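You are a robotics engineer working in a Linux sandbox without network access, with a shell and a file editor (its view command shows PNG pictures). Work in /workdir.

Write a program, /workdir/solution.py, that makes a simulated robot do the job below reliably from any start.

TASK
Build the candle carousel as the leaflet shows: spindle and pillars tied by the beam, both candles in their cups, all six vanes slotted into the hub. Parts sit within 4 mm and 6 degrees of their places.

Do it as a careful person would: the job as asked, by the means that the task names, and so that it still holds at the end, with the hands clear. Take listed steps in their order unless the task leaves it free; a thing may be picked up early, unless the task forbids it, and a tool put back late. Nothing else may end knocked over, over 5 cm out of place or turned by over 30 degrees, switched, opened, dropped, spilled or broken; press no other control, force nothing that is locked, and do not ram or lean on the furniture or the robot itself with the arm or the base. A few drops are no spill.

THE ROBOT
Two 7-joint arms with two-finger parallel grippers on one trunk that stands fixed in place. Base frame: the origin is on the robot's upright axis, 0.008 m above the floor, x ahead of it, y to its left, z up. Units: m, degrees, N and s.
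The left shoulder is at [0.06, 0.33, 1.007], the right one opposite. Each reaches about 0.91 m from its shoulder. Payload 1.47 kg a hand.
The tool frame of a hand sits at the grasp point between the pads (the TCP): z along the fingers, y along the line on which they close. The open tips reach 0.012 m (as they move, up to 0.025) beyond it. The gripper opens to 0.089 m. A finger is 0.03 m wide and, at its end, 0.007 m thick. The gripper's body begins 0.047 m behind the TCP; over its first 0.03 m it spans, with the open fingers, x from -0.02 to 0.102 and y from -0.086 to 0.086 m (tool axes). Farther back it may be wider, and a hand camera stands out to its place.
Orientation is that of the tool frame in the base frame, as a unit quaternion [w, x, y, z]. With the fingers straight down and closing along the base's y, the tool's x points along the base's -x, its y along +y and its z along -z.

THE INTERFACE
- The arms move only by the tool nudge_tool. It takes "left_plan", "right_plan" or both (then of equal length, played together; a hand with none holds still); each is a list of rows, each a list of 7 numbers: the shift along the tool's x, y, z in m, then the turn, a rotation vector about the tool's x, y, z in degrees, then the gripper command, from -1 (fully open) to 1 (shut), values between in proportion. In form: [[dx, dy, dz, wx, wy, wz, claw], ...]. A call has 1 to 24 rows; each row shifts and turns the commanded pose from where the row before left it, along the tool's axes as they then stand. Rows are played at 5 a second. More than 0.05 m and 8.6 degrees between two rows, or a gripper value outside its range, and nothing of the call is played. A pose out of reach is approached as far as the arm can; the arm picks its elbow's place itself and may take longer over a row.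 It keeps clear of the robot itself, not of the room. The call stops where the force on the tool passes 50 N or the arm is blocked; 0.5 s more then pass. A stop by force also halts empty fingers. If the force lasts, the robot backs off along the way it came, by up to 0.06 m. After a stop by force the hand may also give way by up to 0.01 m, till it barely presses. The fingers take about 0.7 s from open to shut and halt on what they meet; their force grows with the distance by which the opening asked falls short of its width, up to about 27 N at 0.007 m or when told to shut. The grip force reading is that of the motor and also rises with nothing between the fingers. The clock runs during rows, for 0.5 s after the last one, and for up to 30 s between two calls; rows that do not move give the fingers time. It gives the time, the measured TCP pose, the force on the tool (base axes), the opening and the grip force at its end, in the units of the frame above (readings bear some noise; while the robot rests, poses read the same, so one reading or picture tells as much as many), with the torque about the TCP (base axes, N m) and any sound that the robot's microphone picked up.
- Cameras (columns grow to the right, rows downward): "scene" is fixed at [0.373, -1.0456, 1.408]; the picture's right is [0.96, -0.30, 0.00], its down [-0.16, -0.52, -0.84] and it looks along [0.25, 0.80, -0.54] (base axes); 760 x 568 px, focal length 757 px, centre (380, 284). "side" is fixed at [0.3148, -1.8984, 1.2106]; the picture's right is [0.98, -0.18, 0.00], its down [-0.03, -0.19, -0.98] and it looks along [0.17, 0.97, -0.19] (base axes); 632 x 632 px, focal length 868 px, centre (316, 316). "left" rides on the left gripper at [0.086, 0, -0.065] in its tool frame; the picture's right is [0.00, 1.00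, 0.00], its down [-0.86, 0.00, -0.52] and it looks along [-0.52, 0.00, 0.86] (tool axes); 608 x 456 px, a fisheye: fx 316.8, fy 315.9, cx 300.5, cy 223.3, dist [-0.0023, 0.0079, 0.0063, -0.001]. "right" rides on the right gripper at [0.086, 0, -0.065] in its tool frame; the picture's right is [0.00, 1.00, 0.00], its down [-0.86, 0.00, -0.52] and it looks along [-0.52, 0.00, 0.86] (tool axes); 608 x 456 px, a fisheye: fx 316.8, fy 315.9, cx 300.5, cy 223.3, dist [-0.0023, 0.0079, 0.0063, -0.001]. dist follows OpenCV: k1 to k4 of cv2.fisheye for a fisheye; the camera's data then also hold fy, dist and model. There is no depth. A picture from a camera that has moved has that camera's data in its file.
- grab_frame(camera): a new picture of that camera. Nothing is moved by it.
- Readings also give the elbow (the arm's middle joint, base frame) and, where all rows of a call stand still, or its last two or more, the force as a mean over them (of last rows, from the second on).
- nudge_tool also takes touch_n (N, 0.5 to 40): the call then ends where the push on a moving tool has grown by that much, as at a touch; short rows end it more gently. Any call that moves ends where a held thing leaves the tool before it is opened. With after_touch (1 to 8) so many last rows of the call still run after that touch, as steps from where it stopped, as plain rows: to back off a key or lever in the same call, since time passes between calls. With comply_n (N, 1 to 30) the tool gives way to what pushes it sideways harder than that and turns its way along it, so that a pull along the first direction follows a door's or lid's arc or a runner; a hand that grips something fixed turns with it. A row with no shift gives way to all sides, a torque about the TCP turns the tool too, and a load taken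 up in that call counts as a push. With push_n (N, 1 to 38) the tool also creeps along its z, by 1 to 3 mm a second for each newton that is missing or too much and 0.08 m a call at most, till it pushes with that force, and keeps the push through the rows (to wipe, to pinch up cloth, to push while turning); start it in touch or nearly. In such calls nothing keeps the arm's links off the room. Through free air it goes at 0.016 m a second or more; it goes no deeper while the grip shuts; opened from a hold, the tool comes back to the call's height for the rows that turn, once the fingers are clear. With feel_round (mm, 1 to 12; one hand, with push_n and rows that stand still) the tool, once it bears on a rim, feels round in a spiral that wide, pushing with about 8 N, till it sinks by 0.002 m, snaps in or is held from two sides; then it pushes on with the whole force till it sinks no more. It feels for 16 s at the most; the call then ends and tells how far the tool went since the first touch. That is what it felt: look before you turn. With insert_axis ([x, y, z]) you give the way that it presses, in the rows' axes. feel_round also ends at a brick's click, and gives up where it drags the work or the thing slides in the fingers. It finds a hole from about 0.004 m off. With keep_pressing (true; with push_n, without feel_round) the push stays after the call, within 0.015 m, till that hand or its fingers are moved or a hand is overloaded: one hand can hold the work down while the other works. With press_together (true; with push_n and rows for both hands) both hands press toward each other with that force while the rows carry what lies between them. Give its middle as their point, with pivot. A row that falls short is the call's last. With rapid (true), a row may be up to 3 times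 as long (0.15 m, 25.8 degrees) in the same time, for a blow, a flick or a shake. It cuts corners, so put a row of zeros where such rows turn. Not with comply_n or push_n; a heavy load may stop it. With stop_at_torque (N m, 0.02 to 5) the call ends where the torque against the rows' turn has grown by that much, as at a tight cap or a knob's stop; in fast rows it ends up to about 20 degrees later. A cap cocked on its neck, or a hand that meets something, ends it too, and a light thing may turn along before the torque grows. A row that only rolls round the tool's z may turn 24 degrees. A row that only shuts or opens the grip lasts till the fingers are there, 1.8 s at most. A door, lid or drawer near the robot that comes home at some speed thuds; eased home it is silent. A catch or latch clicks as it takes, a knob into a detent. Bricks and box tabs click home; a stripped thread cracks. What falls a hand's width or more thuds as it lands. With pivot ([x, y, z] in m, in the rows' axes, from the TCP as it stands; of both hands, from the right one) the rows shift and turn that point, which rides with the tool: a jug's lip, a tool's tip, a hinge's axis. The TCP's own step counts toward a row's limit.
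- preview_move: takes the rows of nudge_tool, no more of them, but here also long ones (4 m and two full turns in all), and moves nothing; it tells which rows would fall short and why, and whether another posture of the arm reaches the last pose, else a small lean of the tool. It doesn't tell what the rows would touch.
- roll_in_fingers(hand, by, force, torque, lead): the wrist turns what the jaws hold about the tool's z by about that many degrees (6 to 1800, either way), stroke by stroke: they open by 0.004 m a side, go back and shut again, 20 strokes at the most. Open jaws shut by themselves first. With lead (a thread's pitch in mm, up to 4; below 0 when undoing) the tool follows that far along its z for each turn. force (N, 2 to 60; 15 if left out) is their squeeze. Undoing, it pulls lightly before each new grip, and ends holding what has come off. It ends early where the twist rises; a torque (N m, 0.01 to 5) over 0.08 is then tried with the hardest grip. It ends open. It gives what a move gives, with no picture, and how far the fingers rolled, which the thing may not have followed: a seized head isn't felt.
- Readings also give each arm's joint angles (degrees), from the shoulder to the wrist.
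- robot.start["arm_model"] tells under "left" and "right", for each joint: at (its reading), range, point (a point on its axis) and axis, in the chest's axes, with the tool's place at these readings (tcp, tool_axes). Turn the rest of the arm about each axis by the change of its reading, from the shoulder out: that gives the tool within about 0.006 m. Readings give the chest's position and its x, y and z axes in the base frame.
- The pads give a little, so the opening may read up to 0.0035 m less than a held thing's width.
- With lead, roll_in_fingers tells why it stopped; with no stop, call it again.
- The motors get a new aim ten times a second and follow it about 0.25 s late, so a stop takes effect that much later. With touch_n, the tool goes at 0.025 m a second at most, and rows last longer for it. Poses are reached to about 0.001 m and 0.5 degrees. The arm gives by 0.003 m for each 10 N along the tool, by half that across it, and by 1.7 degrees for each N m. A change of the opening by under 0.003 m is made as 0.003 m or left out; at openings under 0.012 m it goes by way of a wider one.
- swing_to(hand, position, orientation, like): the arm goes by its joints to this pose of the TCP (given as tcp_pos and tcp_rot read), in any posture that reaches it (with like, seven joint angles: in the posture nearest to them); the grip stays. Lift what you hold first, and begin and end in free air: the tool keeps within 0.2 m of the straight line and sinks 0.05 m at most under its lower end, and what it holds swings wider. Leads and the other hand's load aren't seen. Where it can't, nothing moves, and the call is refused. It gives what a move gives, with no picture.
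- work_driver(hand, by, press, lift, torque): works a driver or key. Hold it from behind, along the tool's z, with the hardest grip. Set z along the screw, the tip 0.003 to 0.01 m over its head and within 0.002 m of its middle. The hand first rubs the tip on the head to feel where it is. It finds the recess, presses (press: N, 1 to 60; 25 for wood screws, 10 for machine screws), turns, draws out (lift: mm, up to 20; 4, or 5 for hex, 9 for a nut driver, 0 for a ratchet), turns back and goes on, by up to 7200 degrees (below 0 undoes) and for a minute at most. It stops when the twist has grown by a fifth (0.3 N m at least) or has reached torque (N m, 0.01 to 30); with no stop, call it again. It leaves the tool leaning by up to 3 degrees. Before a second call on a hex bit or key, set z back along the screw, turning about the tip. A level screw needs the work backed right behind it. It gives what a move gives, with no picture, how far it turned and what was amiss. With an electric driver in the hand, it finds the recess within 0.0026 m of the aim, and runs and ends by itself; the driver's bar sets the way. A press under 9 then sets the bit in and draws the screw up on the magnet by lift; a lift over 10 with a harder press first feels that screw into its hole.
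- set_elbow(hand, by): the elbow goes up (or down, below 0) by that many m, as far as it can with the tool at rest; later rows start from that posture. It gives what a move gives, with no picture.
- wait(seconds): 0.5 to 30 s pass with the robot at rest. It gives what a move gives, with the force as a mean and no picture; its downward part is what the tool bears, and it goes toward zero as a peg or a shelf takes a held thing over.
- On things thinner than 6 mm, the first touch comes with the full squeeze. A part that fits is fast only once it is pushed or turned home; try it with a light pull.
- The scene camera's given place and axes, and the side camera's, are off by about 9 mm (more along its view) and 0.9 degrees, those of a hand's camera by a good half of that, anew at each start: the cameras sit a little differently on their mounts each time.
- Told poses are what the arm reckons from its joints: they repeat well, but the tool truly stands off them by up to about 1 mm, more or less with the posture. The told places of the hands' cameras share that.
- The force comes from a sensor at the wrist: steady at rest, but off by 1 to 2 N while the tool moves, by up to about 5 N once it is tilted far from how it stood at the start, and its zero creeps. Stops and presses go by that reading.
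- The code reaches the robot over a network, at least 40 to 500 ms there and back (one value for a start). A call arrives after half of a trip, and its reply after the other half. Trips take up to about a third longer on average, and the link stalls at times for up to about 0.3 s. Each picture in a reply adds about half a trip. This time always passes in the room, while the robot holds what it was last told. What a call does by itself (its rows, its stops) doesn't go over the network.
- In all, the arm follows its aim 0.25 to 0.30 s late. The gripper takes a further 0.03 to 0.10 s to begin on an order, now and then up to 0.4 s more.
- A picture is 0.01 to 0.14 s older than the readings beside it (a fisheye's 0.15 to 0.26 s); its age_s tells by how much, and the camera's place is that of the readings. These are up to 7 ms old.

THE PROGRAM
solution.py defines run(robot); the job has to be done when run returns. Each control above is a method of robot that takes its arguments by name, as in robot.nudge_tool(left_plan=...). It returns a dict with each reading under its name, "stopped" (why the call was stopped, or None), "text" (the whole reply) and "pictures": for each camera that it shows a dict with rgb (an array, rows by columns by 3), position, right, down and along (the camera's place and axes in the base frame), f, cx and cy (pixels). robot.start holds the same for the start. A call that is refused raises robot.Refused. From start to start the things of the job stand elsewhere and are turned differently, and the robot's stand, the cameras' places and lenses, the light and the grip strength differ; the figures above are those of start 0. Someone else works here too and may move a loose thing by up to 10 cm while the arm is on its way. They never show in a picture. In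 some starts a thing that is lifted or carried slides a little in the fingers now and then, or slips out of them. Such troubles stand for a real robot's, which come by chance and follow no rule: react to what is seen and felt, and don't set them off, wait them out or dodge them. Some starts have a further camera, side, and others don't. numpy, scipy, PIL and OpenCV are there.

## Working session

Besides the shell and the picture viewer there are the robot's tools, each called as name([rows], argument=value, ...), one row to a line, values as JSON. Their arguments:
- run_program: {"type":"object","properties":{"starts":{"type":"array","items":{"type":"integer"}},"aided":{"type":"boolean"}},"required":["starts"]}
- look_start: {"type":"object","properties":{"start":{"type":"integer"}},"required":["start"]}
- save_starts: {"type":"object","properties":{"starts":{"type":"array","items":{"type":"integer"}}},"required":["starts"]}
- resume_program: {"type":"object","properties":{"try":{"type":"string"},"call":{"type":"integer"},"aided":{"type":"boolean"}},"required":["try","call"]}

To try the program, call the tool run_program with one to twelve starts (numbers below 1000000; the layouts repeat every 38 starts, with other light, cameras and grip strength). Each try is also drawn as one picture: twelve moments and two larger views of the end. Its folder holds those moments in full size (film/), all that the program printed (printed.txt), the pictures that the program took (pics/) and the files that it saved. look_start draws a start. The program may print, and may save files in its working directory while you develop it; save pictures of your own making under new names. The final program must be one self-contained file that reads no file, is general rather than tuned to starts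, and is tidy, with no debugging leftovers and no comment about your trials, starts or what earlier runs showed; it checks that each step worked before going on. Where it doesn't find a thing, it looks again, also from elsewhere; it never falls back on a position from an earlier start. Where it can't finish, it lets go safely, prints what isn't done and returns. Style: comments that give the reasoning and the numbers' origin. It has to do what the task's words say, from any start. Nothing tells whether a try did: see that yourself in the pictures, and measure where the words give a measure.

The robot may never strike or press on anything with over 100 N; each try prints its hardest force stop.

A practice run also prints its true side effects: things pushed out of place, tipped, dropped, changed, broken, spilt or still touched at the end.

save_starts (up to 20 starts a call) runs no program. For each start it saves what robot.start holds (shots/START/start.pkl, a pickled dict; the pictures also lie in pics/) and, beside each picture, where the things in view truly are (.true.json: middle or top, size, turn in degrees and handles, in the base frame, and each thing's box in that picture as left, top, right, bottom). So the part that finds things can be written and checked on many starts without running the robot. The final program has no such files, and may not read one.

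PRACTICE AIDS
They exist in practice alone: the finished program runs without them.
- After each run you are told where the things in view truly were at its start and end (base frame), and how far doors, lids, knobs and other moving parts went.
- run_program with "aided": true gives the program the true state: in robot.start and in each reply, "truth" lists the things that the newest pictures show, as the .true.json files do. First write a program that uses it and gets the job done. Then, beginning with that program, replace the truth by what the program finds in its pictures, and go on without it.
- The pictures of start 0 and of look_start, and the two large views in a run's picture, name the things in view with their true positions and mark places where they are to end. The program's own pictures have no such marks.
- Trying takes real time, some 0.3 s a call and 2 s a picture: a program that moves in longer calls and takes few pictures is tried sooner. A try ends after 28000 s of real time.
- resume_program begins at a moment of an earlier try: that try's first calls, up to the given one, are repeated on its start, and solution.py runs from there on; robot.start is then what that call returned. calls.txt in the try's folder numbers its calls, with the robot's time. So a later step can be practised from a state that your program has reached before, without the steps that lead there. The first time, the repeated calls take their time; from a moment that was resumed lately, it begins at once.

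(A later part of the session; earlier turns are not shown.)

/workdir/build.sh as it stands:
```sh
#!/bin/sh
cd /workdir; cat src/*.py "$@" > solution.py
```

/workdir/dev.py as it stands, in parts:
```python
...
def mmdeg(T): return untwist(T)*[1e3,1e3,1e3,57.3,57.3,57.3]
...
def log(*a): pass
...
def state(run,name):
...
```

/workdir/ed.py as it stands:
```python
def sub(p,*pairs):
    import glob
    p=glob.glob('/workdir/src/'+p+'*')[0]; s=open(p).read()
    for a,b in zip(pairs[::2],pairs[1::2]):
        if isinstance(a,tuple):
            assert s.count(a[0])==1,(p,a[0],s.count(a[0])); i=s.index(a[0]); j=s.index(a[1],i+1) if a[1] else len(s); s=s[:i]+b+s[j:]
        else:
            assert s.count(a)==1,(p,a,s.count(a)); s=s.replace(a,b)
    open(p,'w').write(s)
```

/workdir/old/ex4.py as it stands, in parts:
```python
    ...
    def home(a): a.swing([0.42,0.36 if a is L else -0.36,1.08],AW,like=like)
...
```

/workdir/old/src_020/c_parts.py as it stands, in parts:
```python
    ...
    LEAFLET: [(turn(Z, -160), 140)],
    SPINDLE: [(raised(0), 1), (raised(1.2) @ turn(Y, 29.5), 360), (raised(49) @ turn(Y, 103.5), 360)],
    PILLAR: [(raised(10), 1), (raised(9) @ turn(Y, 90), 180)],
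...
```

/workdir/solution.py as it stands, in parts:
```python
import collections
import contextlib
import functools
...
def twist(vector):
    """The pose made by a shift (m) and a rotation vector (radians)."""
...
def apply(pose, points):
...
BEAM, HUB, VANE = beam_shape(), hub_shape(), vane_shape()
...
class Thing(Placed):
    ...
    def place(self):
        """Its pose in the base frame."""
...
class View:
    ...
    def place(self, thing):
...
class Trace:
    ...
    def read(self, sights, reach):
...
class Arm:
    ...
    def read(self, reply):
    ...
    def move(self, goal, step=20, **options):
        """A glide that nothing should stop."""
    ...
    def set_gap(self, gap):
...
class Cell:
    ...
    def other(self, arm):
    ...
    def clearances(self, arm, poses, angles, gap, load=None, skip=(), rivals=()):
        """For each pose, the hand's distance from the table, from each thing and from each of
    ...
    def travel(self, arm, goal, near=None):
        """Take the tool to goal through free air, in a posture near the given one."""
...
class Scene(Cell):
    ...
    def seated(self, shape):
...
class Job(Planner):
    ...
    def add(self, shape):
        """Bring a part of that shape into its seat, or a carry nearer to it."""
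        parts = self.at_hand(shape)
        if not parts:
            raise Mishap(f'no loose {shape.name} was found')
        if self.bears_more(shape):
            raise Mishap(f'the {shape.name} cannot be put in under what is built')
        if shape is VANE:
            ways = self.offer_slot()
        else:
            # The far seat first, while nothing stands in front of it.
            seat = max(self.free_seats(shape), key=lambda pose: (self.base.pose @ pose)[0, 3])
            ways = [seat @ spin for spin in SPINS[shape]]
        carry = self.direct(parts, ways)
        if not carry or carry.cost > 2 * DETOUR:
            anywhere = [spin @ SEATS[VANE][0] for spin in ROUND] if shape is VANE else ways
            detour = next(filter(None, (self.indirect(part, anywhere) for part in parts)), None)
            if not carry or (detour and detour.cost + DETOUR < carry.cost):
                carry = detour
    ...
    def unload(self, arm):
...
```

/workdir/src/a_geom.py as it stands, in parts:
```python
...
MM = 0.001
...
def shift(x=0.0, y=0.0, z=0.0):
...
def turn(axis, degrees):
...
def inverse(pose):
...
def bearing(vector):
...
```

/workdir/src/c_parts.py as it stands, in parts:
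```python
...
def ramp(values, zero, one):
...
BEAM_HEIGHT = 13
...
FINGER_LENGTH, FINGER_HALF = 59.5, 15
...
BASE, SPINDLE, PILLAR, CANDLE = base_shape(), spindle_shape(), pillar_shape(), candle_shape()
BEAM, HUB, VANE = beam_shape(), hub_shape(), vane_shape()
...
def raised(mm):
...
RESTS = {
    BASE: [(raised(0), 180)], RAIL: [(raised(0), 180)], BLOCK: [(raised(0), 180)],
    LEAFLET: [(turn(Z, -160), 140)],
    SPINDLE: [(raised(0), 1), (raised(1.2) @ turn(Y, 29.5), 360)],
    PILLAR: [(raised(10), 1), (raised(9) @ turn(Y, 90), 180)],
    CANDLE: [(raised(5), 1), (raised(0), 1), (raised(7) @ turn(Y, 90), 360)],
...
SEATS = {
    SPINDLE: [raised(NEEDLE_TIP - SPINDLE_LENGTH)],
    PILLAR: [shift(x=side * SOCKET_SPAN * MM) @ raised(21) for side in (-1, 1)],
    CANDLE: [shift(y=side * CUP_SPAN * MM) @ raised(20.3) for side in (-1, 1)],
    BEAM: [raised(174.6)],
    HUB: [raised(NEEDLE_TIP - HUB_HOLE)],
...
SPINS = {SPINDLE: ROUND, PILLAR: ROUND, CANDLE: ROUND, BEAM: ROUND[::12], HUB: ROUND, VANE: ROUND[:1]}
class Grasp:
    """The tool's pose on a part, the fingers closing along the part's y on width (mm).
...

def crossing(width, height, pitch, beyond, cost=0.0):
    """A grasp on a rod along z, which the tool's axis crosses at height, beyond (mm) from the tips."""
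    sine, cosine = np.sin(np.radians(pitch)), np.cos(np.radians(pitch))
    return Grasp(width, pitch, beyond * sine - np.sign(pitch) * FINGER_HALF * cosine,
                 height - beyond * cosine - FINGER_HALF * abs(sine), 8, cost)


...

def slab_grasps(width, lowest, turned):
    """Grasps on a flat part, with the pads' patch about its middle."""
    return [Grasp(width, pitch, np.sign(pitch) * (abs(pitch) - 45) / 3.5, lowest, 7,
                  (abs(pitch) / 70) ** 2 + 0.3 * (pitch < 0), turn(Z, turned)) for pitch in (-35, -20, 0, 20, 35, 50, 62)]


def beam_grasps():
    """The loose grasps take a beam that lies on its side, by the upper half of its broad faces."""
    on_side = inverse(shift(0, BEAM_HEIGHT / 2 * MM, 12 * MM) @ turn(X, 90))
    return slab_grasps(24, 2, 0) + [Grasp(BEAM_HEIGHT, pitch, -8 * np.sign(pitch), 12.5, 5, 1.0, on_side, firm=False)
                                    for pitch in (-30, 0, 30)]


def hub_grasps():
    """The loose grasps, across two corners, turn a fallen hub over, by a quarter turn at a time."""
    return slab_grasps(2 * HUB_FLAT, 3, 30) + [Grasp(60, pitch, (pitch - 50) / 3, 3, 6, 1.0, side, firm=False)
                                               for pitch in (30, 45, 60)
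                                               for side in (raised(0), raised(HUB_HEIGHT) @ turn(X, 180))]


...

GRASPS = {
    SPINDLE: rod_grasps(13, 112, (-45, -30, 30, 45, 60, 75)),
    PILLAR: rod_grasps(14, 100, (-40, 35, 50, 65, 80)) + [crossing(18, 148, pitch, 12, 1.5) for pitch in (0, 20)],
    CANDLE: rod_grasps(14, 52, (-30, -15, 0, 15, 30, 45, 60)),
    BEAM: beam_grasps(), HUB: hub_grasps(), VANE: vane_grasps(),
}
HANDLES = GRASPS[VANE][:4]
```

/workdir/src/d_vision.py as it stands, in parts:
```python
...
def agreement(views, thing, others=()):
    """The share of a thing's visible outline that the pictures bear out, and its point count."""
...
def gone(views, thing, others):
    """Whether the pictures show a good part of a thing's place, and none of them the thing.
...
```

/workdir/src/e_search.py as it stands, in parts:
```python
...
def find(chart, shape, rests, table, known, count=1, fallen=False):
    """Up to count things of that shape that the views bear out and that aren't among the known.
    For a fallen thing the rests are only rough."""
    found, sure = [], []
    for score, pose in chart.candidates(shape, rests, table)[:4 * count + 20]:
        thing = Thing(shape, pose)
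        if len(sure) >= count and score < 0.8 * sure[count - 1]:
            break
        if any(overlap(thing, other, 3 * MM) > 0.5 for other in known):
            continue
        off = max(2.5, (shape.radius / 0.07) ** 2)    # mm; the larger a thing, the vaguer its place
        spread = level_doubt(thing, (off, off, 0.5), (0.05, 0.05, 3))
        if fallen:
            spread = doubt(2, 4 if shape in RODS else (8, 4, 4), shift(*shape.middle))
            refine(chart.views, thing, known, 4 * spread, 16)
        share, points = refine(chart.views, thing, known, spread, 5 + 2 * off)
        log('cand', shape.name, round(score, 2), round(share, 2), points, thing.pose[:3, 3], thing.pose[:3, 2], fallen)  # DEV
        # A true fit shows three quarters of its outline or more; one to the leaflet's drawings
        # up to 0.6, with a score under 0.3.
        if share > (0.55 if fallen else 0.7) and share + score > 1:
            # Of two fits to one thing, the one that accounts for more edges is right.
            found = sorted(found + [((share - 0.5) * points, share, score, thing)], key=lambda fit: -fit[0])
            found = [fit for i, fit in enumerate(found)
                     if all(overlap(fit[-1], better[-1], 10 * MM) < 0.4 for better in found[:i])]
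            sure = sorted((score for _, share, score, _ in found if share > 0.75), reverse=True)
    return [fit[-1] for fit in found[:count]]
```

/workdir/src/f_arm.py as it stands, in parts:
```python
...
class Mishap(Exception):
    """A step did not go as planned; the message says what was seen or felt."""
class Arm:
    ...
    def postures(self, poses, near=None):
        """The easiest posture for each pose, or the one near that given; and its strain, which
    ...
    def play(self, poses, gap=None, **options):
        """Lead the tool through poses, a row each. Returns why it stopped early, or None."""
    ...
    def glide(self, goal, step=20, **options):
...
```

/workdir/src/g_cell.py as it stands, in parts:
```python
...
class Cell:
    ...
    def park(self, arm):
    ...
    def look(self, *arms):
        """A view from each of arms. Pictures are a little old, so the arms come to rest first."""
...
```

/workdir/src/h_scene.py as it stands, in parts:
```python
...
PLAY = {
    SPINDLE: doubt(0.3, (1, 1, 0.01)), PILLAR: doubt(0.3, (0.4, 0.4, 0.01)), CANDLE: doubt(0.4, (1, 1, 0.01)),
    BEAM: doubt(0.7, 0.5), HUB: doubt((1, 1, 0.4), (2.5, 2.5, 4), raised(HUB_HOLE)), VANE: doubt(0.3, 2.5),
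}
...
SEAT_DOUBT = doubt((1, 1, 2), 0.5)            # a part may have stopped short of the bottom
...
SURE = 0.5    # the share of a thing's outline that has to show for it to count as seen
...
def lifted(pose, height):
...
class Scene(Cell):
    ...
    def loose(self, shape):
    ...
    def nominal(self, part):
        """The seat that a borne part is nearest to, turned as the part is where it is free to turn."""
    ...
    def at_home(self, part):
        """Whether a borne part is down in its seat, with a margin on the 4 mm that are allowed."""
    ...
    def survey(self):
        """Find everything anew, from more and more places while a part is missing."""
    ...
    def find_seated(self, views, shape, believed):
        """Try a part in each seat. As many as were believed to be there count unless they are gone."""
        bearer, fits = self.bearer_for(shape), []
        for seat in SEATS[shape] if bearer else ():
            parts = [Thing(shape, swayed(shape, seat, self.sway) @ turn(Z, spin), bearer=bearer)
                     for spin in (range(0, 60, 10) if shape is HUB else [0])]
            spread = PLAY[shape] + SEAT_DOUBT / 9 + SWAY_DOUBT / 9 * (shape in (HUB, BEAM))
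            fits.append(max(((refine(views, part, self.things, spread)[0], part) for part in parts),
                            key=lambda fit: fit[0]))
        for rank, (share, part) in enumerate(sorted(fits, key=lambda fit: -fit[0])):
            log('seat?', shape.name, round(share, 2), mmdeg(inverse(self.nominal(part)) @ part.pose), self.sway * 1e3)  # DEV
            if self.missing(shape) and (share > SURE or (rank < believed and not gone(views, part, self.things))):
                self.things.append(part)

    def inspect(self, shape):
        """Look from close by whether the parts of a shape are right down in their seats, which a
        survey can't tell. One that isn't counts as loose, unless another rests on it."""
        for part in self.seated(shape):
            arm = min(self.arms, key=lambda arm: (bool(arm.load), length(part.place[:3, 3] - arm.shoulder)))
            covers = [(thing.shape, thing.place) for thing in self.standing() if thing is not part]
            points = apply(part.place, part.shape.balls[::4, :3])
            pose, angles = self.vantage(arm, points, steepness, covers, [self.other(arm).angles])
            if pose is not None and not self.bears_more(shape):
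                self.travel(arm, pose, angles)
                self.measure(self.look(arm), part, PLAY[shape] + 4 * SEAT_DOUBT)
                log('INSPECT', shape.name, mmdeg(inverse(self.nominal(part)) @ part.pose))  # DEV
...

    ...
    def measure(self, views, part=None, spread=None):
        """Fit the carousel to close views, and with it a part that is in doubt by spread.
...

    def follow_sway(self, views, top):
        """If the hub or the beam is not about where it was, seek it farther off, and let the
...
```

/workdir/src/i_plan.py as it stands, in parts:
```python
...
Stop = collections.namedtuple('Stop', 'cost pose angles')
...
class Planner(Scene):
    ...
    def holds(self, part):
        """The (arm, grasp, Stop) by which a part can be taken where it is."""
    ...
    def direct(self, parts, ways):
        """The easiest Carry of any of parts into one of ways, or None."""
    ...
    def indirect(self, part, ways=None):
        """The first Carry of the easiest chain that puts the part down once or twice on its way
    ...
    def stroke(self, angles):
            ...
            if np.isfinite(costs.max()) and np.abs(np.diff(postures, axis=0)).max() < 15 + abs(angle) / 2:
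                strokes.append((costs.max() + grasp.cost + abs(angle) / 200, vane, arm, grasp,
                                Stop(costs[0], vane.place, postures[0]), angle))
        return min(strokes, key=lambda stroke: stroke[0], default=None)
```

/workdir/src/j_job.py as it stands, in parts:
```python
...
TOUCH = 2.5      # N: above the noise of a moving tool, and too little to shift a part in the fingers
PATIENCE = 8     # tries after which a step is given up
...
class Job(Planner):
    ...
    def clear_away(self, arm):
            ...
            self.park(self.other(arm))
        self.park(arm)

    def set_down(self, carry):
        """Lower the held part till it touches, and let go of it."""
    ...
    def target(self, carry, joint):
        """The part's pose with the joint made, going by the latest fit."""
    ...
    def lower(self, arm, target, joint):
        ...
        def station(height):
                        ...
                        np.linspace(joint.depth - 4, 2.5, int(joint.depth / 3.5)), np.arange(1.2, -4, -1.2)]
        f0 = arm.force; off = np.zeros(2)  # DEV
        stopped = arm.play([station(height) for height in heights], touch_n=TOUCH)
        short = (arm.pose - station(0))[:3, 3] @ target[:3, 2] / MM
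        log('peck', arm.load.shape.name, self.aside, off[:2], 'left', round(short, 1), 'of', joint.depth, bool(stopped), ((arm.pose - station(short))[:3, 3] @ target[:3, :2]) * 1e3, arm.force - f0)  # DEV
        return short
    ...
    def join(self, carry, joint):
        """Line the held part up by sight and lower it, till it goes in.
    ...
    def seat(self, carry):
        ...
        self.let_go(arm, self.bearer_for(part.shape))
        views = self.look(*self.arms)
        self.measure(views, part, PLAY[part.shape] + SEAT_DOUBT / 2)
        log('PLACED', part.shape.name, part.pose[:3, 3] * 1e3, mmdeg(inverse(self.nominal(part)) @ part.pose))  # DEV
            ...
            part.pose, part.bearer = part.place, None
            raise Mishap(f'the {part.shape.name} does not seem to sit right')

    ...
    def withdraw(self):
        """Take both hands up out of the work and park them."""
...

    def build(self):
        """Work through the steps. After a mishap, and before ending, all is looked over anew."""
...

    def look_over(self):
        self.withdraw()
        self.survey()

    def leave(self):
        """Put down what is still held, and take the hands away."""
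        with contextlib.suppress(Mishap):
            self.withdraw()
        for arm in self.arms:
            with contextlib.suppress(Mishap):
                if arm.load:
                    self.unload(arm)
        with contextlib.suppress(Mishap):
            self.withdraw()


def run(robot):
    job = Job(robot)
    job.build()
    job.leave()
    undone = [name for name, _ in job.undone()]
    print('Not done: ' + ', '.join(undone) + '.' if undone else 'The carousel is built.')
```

```bash
cd /workdir && python3 - <<'E'
from ed import sub
sub('c_',
"    SPINDLE: [(raised(0), 1), (raised(1.2) @ turn(Y, 29.5), 360)],",
"    SPINDLE: [(raised(0), 1), (raised(1.2) @ turn(Y, 29.5), 360), (raised(49) @ turn(Y, 103.5), 360)],",
('def crossing(','def slab_grasps('),
'''def crossing(width, height, pitch, beyond, cost, slack=8, firm=True):
    """A grasp on a rod along z, which the tool's axis crosses at height, beyond (mm) from the tips."""
    sine, cosine = np.sin(np.radians(pitch)), np.cos(np.radians(pitch))
    return Grasp(width, pitch, beyond * sine - np.sign(pitch) * FINGER_HALF * cosine,
                 height - beyond * cosine - FINGER_HALF * abs(sine), slack, cost, firm=firm)


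def rod_grasps(width, height, pitches, ends):
    """Deep grasps, and shallow ones whose tips end 5.5 mm past the axis, for a rod that lies.
    The loose grasps, at the (width, height) of ends, fetch one that has rolled against something."""
    shallow = [(pitch, (5.5 - FINGER_HALF * np.cos(np.radians(pitch))) / abs(np.sin(np.radians(pitch))))
               for pitch in (-60, -45, 45, 60, 75, 90)]
    return ([crossing(width, height, pitch, 12, 0.4 * (pitch < 0)) for pitch in pitches]
            + [crossing(width, height, pitch, beyond, 2.0 - abs(pitch) / 90) for pitch, beyond in shallow]
            + [crossing(*end, 90, 5.5, 4.0, slack=3, firm=False) for end in [(width, height), *ends]])


''',
('def beam_grasps(','def hub_grasps('),
'''def beam_grasps():
    """The loose grasps take a fallen beam by an end, or on its side by the top of its broad faces."""
    on_side = inverse(shift(0, BEAM_HEIGHT / 2 * MM, 12 * MM) @ turn(X, 90))
    return (slab_grasps(24, 2, 0) + [Grasp(24, 0, x, 2, 3, 4.0, firm=False) for x in (-60, 60)]
            + [Grasp(BEAM_HEIGHT, pitch, x, 12.5, 5, 1 + abs(x) / 20, on_side, firm=False)
               for pitch, x in ((-30, -8), (0, 0), (30, 8), (0, -60), (0, 60))])


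''',
('GRASPS = {','    BEAM: beam_grasps'),
'''GRASPS = {
    SPINDLE: rod_grasps(13, 112, (-45, -30, 30, 45, 60, 75), [(13, 92), (5, 5)]),
    PILLAR: (rod_grasps(14, 100, (-40, 35, 50, 65, 80), [(18, 18)])
             + [crossing(18, 148, pitch, 12, 1.5) for pitch in (0, 20)]),
    CANDLE: rod_grasps(14, 52, (-30, -15, 0, 15, 30, 45, 60), [(14, 5), (14, 30)]),
''')
sub('e_',
"if share > (0.55 if fallen else 0.7) and share + score > 1:",
"if share > (0.55 if fallen else 0.7) and (share + score - 1) * points > 10:",
"        # up to 0.6, with a score under 0.3.","        # up to 0.6, or more of a few points, with a score under 0.3.")
sub('h_',
'''        """Try a part in each seat. As many as were believed to be there count unless they are gone."""
''','''        """Try a part in each seat. As many as were believed to be there count unless they are
        gone. Others must show clearly while views are few: from above, the beam may pass for the hub."""
        enough = SURE if len(views) > 6 else 0.7
''',
"(share > SURE or (rank","(share > enough or (rank",
('''                self.measure(self.look(arm), part, PLAY[shape] + 4''','''                self.park(arm)

    # ---- the carousel'''),
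'''                self.confirm(self.look(arm), part, 4 * SEAT_DOUBT)
                log('INSPECT', shape.name, bool(part.bearer))  # DEV
''',
'''    def follow_sway(self''','''    def confirm(self, views, part, spread):
        """A part stays on its bearer only if close views show it right down in its seat."""
        self.measure(views, part, PLAY[part.shape] + spread)
        log('PLACED', part.shape.name, part.pose[:3, 3] * 1e3, mmdeg(inverse(self.nominal(part)) @ part.pose))  # DEV
        if agreement(views, part, self.things)[0] < SURE or not self.at_home(part):
            part.pose, part.bearer = part.place, None

    def follow_sway(self''')
sub('j_',
('''        views = self.look(*self.arms)
        self.measure(views, part, PLAY''','''            raise Mishap(f'the {part.shape.name} does not seem'''),
'''        self.confirm(self.look(*self.arms), part, SEAT_DOUBT / 2)
        if not part.bearer:
''',
"stopped = arm.play([station(height) for height in heights], touch_n=TOUCH)","arm.play([station(height) for height in heights], touch_n=TOUCH)",
"        f0 = arm.force; off = np.zeros(2)  # DEV\n","",
"self.aside, off[:2], 'left', round(short, 1), 'of', joint.depth, bool(stopped), ((arm.pose - station(short))[:3, 3] @ target[:3, :2]) * 1e3, arm.force - f0)","self.aside, 'left', round(short, 1), 'of', joint.depth, ((arm.pose - station(short))[:3, 3] @ target[:3, :2]) * 1e3)")
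sub('i_',
'''                strokes.append((costs.max() + grasp.cost + abs(angle) / 200, vane, arm, grasp,
                                Stop(costs[0], vane.place, postures[0]), angle))
''','''                # With the wrist nearly straight, the tool strays from the arc by up to 5 mm.
                cost = costs.max() + grasp.cost + abs(angle) / 200 + ramp(np.abs(postures[:, 5]).min(), 15, 0)
                strokes.append((cost, vane, arm, grasp, Stop(costs[0], vane.place, postures[0]), angle))
''')
E
cat > t34.py <<'E'
from dev import *
J=state('025_start83','86M'); sh=SPINDLE; p=J.loose(sh)[0]
print(mmdeg(inverse(shift(*p.pose[:2,3],J.table.height)@turn(Z,bearing(p.pose[:3,2]))@RESTS[sh][2][0])@p.pose))
for step in range(4):
    t=time.time()
    ways=[SEATS[sh][0]@s for s in SPINS[sh]]
    c=J.direct([p],ways) or J.indirect(p,ways) or J.indirect(p)
    print(len(J.holds(p)),c and (c.arm.name,round(c.cost,2),c.grasp.width,c.grasp.pitch,c.start.angles.round(),c.end.angles.round(),c.end.pose[:3,3],c.end.pose[:3,2],c.way is not None),round(time.time()-t,1))
    if not c or c.way is not None: break
    p.pose=c.end.pose
E
python3 t34.py; grep -h PLAN runs/025_*/log.txt | grep False | awk '{print $4,$7}' | sort | uniq -c;  grep -h "PLAN spindle" runs/025_*/log.txt | sed -E 's/ +/ /g'
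```

```text
[-0.46  0.   -0.11  0.    0.23  0.57]
2 ('left', np.float64(4.24), 5, 90, array([11., 42., -0., 82.,  3., 70., 11.]), array([60., 36., -0., 92., -0., 66., -0.]), array([ 0.33, -0.14,  0.79]), array([ 0.49, -0.84, -0.23]), False) 13.3
12 ('right', np.float64(0.24), 13, 75, array([  3.,   8.,   0., 144.,  35.,  48.,  35.]), array([ 37.,  41.,  -0., 130.,  -3., -65.,   1.]), array([0.56, 0.06, 0.76]), array([0., 0., 1.]), True) 1.3
      1 beam -30
      3 vane -25
      2 vane 0
      1 vane 25
[26 37s] PLAN spindle left 2.76 45 [14. 72. 0. 40. 1. 23. -2.] True [41. 39. 0. 97. 2. -1. -2.]
[68 117s] PLAN spindle left 0.0 45 [ 27. 56. -0. 101. -1. -48. -16.] True [41. 43. 0. 92. 2. -1. -2.]
[25 35s] PLAN spindle left 0.02 30 [ 2. 44. -0. 85. -3. 22. 4.] True [ 33. 14. 1. 128. 18. 8. -22.]
[67 116s] PLAN spindle left 0.44 -30 [ 7. 49. -0. 65. 1. 66. 20.] True [ 43. 42. 0. 74. -25. 83. -49.]
[97 177s] PLAN spindle right 0.13 30 [ 42. 68. 0. 55. 28. 7. -64.] True [ 35. 16. 0. 126. 2. 8. -3.]
[27 40s] PLAN spindle left 0.0 30 [ 3. 54. -0. 66. -3. 30. 5.] True [ 41. 32. -0. 102. -1. 16. 2.]
[106 216s] PLAN spindle left 0.09 75 [ 32. 47. -1. 91. -18. 17. -115.] True [ 42. 48. 0. 115. 2. -58. -1.]
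[26 37s] PLAN spindle left 0.01 30 [-16. 7. 0. 142. 6. 2. -6.] True [ 29. 30. 0. 103. 12. 18. -18.]
[26 43s] PLAN spindle left 0.02 60 [-25. 29. -1. 145. -11. -54. 2.] True [ 23. 32. -2. 130. -14. -42. 6.]
[68 131s] PLAN spindle left 0.2 30 [ 5. 22. 2. 156. 46. -52. 23.] True [ 26. 22. 0. 117. 12. 12. -16.]
[26 47s] PLAN spindle left 0.02 30 [-12. 26. -0. 111. -6. 13. 8.] True [ 29. 12. -0. 128. -17. 10. 22.]
[27 42s] PLAN spindle left 0.0 60 [ -0. 34. -0. 128. -1. -42. 0.] True [ 46. 24. -0. 144. -6. -48. 2.]
[25 34s] PLAN spindle left 0.02 30 [ 2. 35. -0. 99. -3. 16. 4.] True [ 41. -4. -1. 150. -20. 4. 22.]
[86 153s] PLAN spindle right 1.79 -60 [ 61. 39. -0. 138. -1. -48. 19.] True [ 22. 43. -0. 81. 39. 103. 37.]
[26 38s] PLAN spindle left 0.02 30 [-17. 14. 0. 132. 7. 5. -8.] True [ 29. 10. 0. 131. 19. 9. -23.]
[26 43s] PLAN spindle left 0.01 30 [ -9. 50. -0. 64. 1. 67. -36.] True [ 29. 12. -1. 132. -15. 6. 18.]
[26 42s] PLAN spindle left 0.02 30 [ -3. 29. 0. 108. 5. 13. -7.] True [ 26. 13. 0. 128. 19. 10. -24.]
[26 41s] PLAN spindle left 0.23 45 [ -7. 65. 1. 55. 16. 16. -21.] True [ 39. 52. 0. 63. -49. 69. 106.]
```

```bash
cd /workdir && python3 - <<'E'
from ed import sub
sub('h_',
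('''        self.measure(views, part, PLAY[part.shape] + spread)''','''
    def follow_sway'''),
'''        try:
            self.measure(views, part, PLAY[part.shape] + spread)
        finally:
            log('PLACED', part.shape.name, part.pose[:3, 3] * 1e3, mmdeg(inverse(self.nominal(part)) @ part.pose))  # DEV
            if agreement(views, part, self.things)[0] < SURE or not self.at_home(part):
                part.pose, part.bearer = part.place, None
''')
sub('j_',
('    def build(self):',None),
'''    def look_over(self):
        self.withdraw()
        self.survey()

    def attempt(self, name, step):
        """Whether a step ran to its end. If it didn't, the postures that it led to are shunned."""
        self.errands = {}
        try:
            step()
        except (Mishap, self.robot.Refused, np.linalg.LinAlgError) as mishap:
            log('MISHAP', name, mishap)  # DEV
            print(f'{name}: {mishap}')
            for arm, posture in self.errands.items():
                self.setbacks[arm].append(posture)
            return False
        return True

    def build(self):
        """Work through the steps. After a mishap, and before ending, all is looked over anew."""
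        for arm in self.arms:
            arm.glide(lifted(arm.pose, max(arm.shoulder[2] + 0.1 - arm.pose[2, 3], 0)), 40)
        tries, lost = collections.Counter(), True
        while True:
            if lost or not self.undone():
                seen = any(self.attempt('looking', self.look_over) for _ in range(PATIENCE))
                if not seen or not self.undone():
                    return
            name, step = self.undone()[0]
            tries[name] += 1
            if tries[name] > PATIENCE:
                return
            lost = not self.attempt(name, step)

    def leave(self):
        """Put down what is still held, and take the hands away."""
        self.attempt('leaving', self.withdraw)
        for arm in self.arms:
            if arm.load:
                self.attempt('leaving', functools.partial(self.unload, arm))
                self.attempt('leaving', self.withdraw)


def run(robot):
    job = Job(robot)
    try:
        job.build()
    finally:
        job.leave()
        undone = [name for name, _ in job.undone()]
        print('Not done: ' + ', '.join(undone) + '.' if undone else 'The carousel is built.')
''')
E
grep -n "seated(.*)\[0\]\|\*self.seated\|a, b = \|stop, = " src/*.py
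```

```text
src/h_scene.py:87:        sway = lean_of(*self.seated(BEAM)) if part.shape is SPINDLE and self.seated(BEAM) else self.sway
src/i_plan.py:64:        stop, = self.stops(part, [bearer], ways, arm, grasp)
src/i_plan.py:128:        rotor, strokes = self.with_borne(self.seated(HUB)[0]), []
src/j_job.py:128:            pose[:3, 3] = apply(self.seated(SPINDLE)[0].place, SPINDLE_LENGTH * MM * Z) - joint.depth * MM * Z
src/j_job.py:130:            a, b = (apply(pillar.place, PILLAR_LENGTH * MM * Z) for pillar in self.seated(PILLAR))
src/j_job.py:266:        hub = self.seated(HUB)[0]
src/j_job.py:289:        return wrap(-bearing(self.seated(HUB)[0].pose[:, 0]), 60)
```

```bash
cd /workdir && python3 - <<'E'
from ed import sub
sub('j_',
'''            raise Mishap(f'the {shape.name} cannot be put in under what is built')
''','''            raise Mishap(f'the {shape.name} cannot be put in under what is built')
        for arm in self.arms:
            if arm.load and arm.load.shape is not shape:
                self.unload(arm)
''')
sub('a_','import collections\n','''"""Builds the candle carousel in the leaflet's order: spindle, pillars, candles, beam, hub, vanes.

Every part has a small model. The hand cameras find the parts by their paint, and then fit the
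models' edges to the pictures. The joints have less play than the arms have error, so one hand
holds each part just over its seat while the other looks at it from two sides; it is lowered by
touch, and let go only when it both feels and looks home. Whatever goes amiss (a part that was
moved, has slid or has fallen) ends the step; the table is then looked over anew, and the work
goes on from what is found there.
"""

import collections
''')
E
cat > fum.py <<'E'

_plan = None
def fumble(job, arm):
    global _plan, _rng
    if _plan is None:
        _rng = np.random.default_rng(int(np.abs(job.robot.start['pictures']['left']['rgb'].astype(int)).sum()) % 100000)
        _plan = {s: int(_rng.integers(0, len(SEATS[s]))) for s, p in zip(SEATS, (.5, .3, .4, .6, .8, .9)) if _rng.random() < p}
        log('FUMBLES', {s.name: k for s, k in _plan.items()})
    s = arm.load.shape
    if s in _plan and len(job.seated(s)) == _plan[s]:
        del _plan[s]
        arm.move(lifted(arm.aim, 45 * MM), 5)
        f = _rng.uniform(0.1, 0.95)
        for k in range(12):
            pose = arm.aim.copy()
            goal = apply(job.base.pose, [0, 0, 0.28 if s in (BEAM, HUB, VANE) else 0.2])
            pose[:3, 3] += f * (goal - pose[:3, 3]) + (0.03 + 0.1 * f * (1 - f)) * Z
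            pose = pose @ twist(np.r_[0, 0, 0, _rng.normal(size=3) * [0.5, 1.0, 0.2] * (1 - k / 12)])
            a, c = arm.postures(pose[None])
            if np.isfinite(c[0]) and pose[2, 2] < 0.1 and job.clearances(arm, pose[None], a, arm.gap + 6, arm.load, rivals=[job.other(arm).angles]).min() > 0.012: break
        try: job.travel(arm, pose, a[0])
        except Mishap as m:
            log('no way to fumble', m)
            if not arm.load: raise
        log('FUMBLE', s.name, round(f, 2), arm.load.place[:3, 3], arm.load.place[:3, 2])
        load, arm.load = arm.load, None
        arm.play([arm.aim], arm.grasp.width + 12)
        arm.play([arm.aim] * 3)
        arm.load = load
        arm.set_gap(0)
E
./build.sh tap.py fum.py; python3 -c "exec(open('solution.py').read())"
```

```text
(no output)
```

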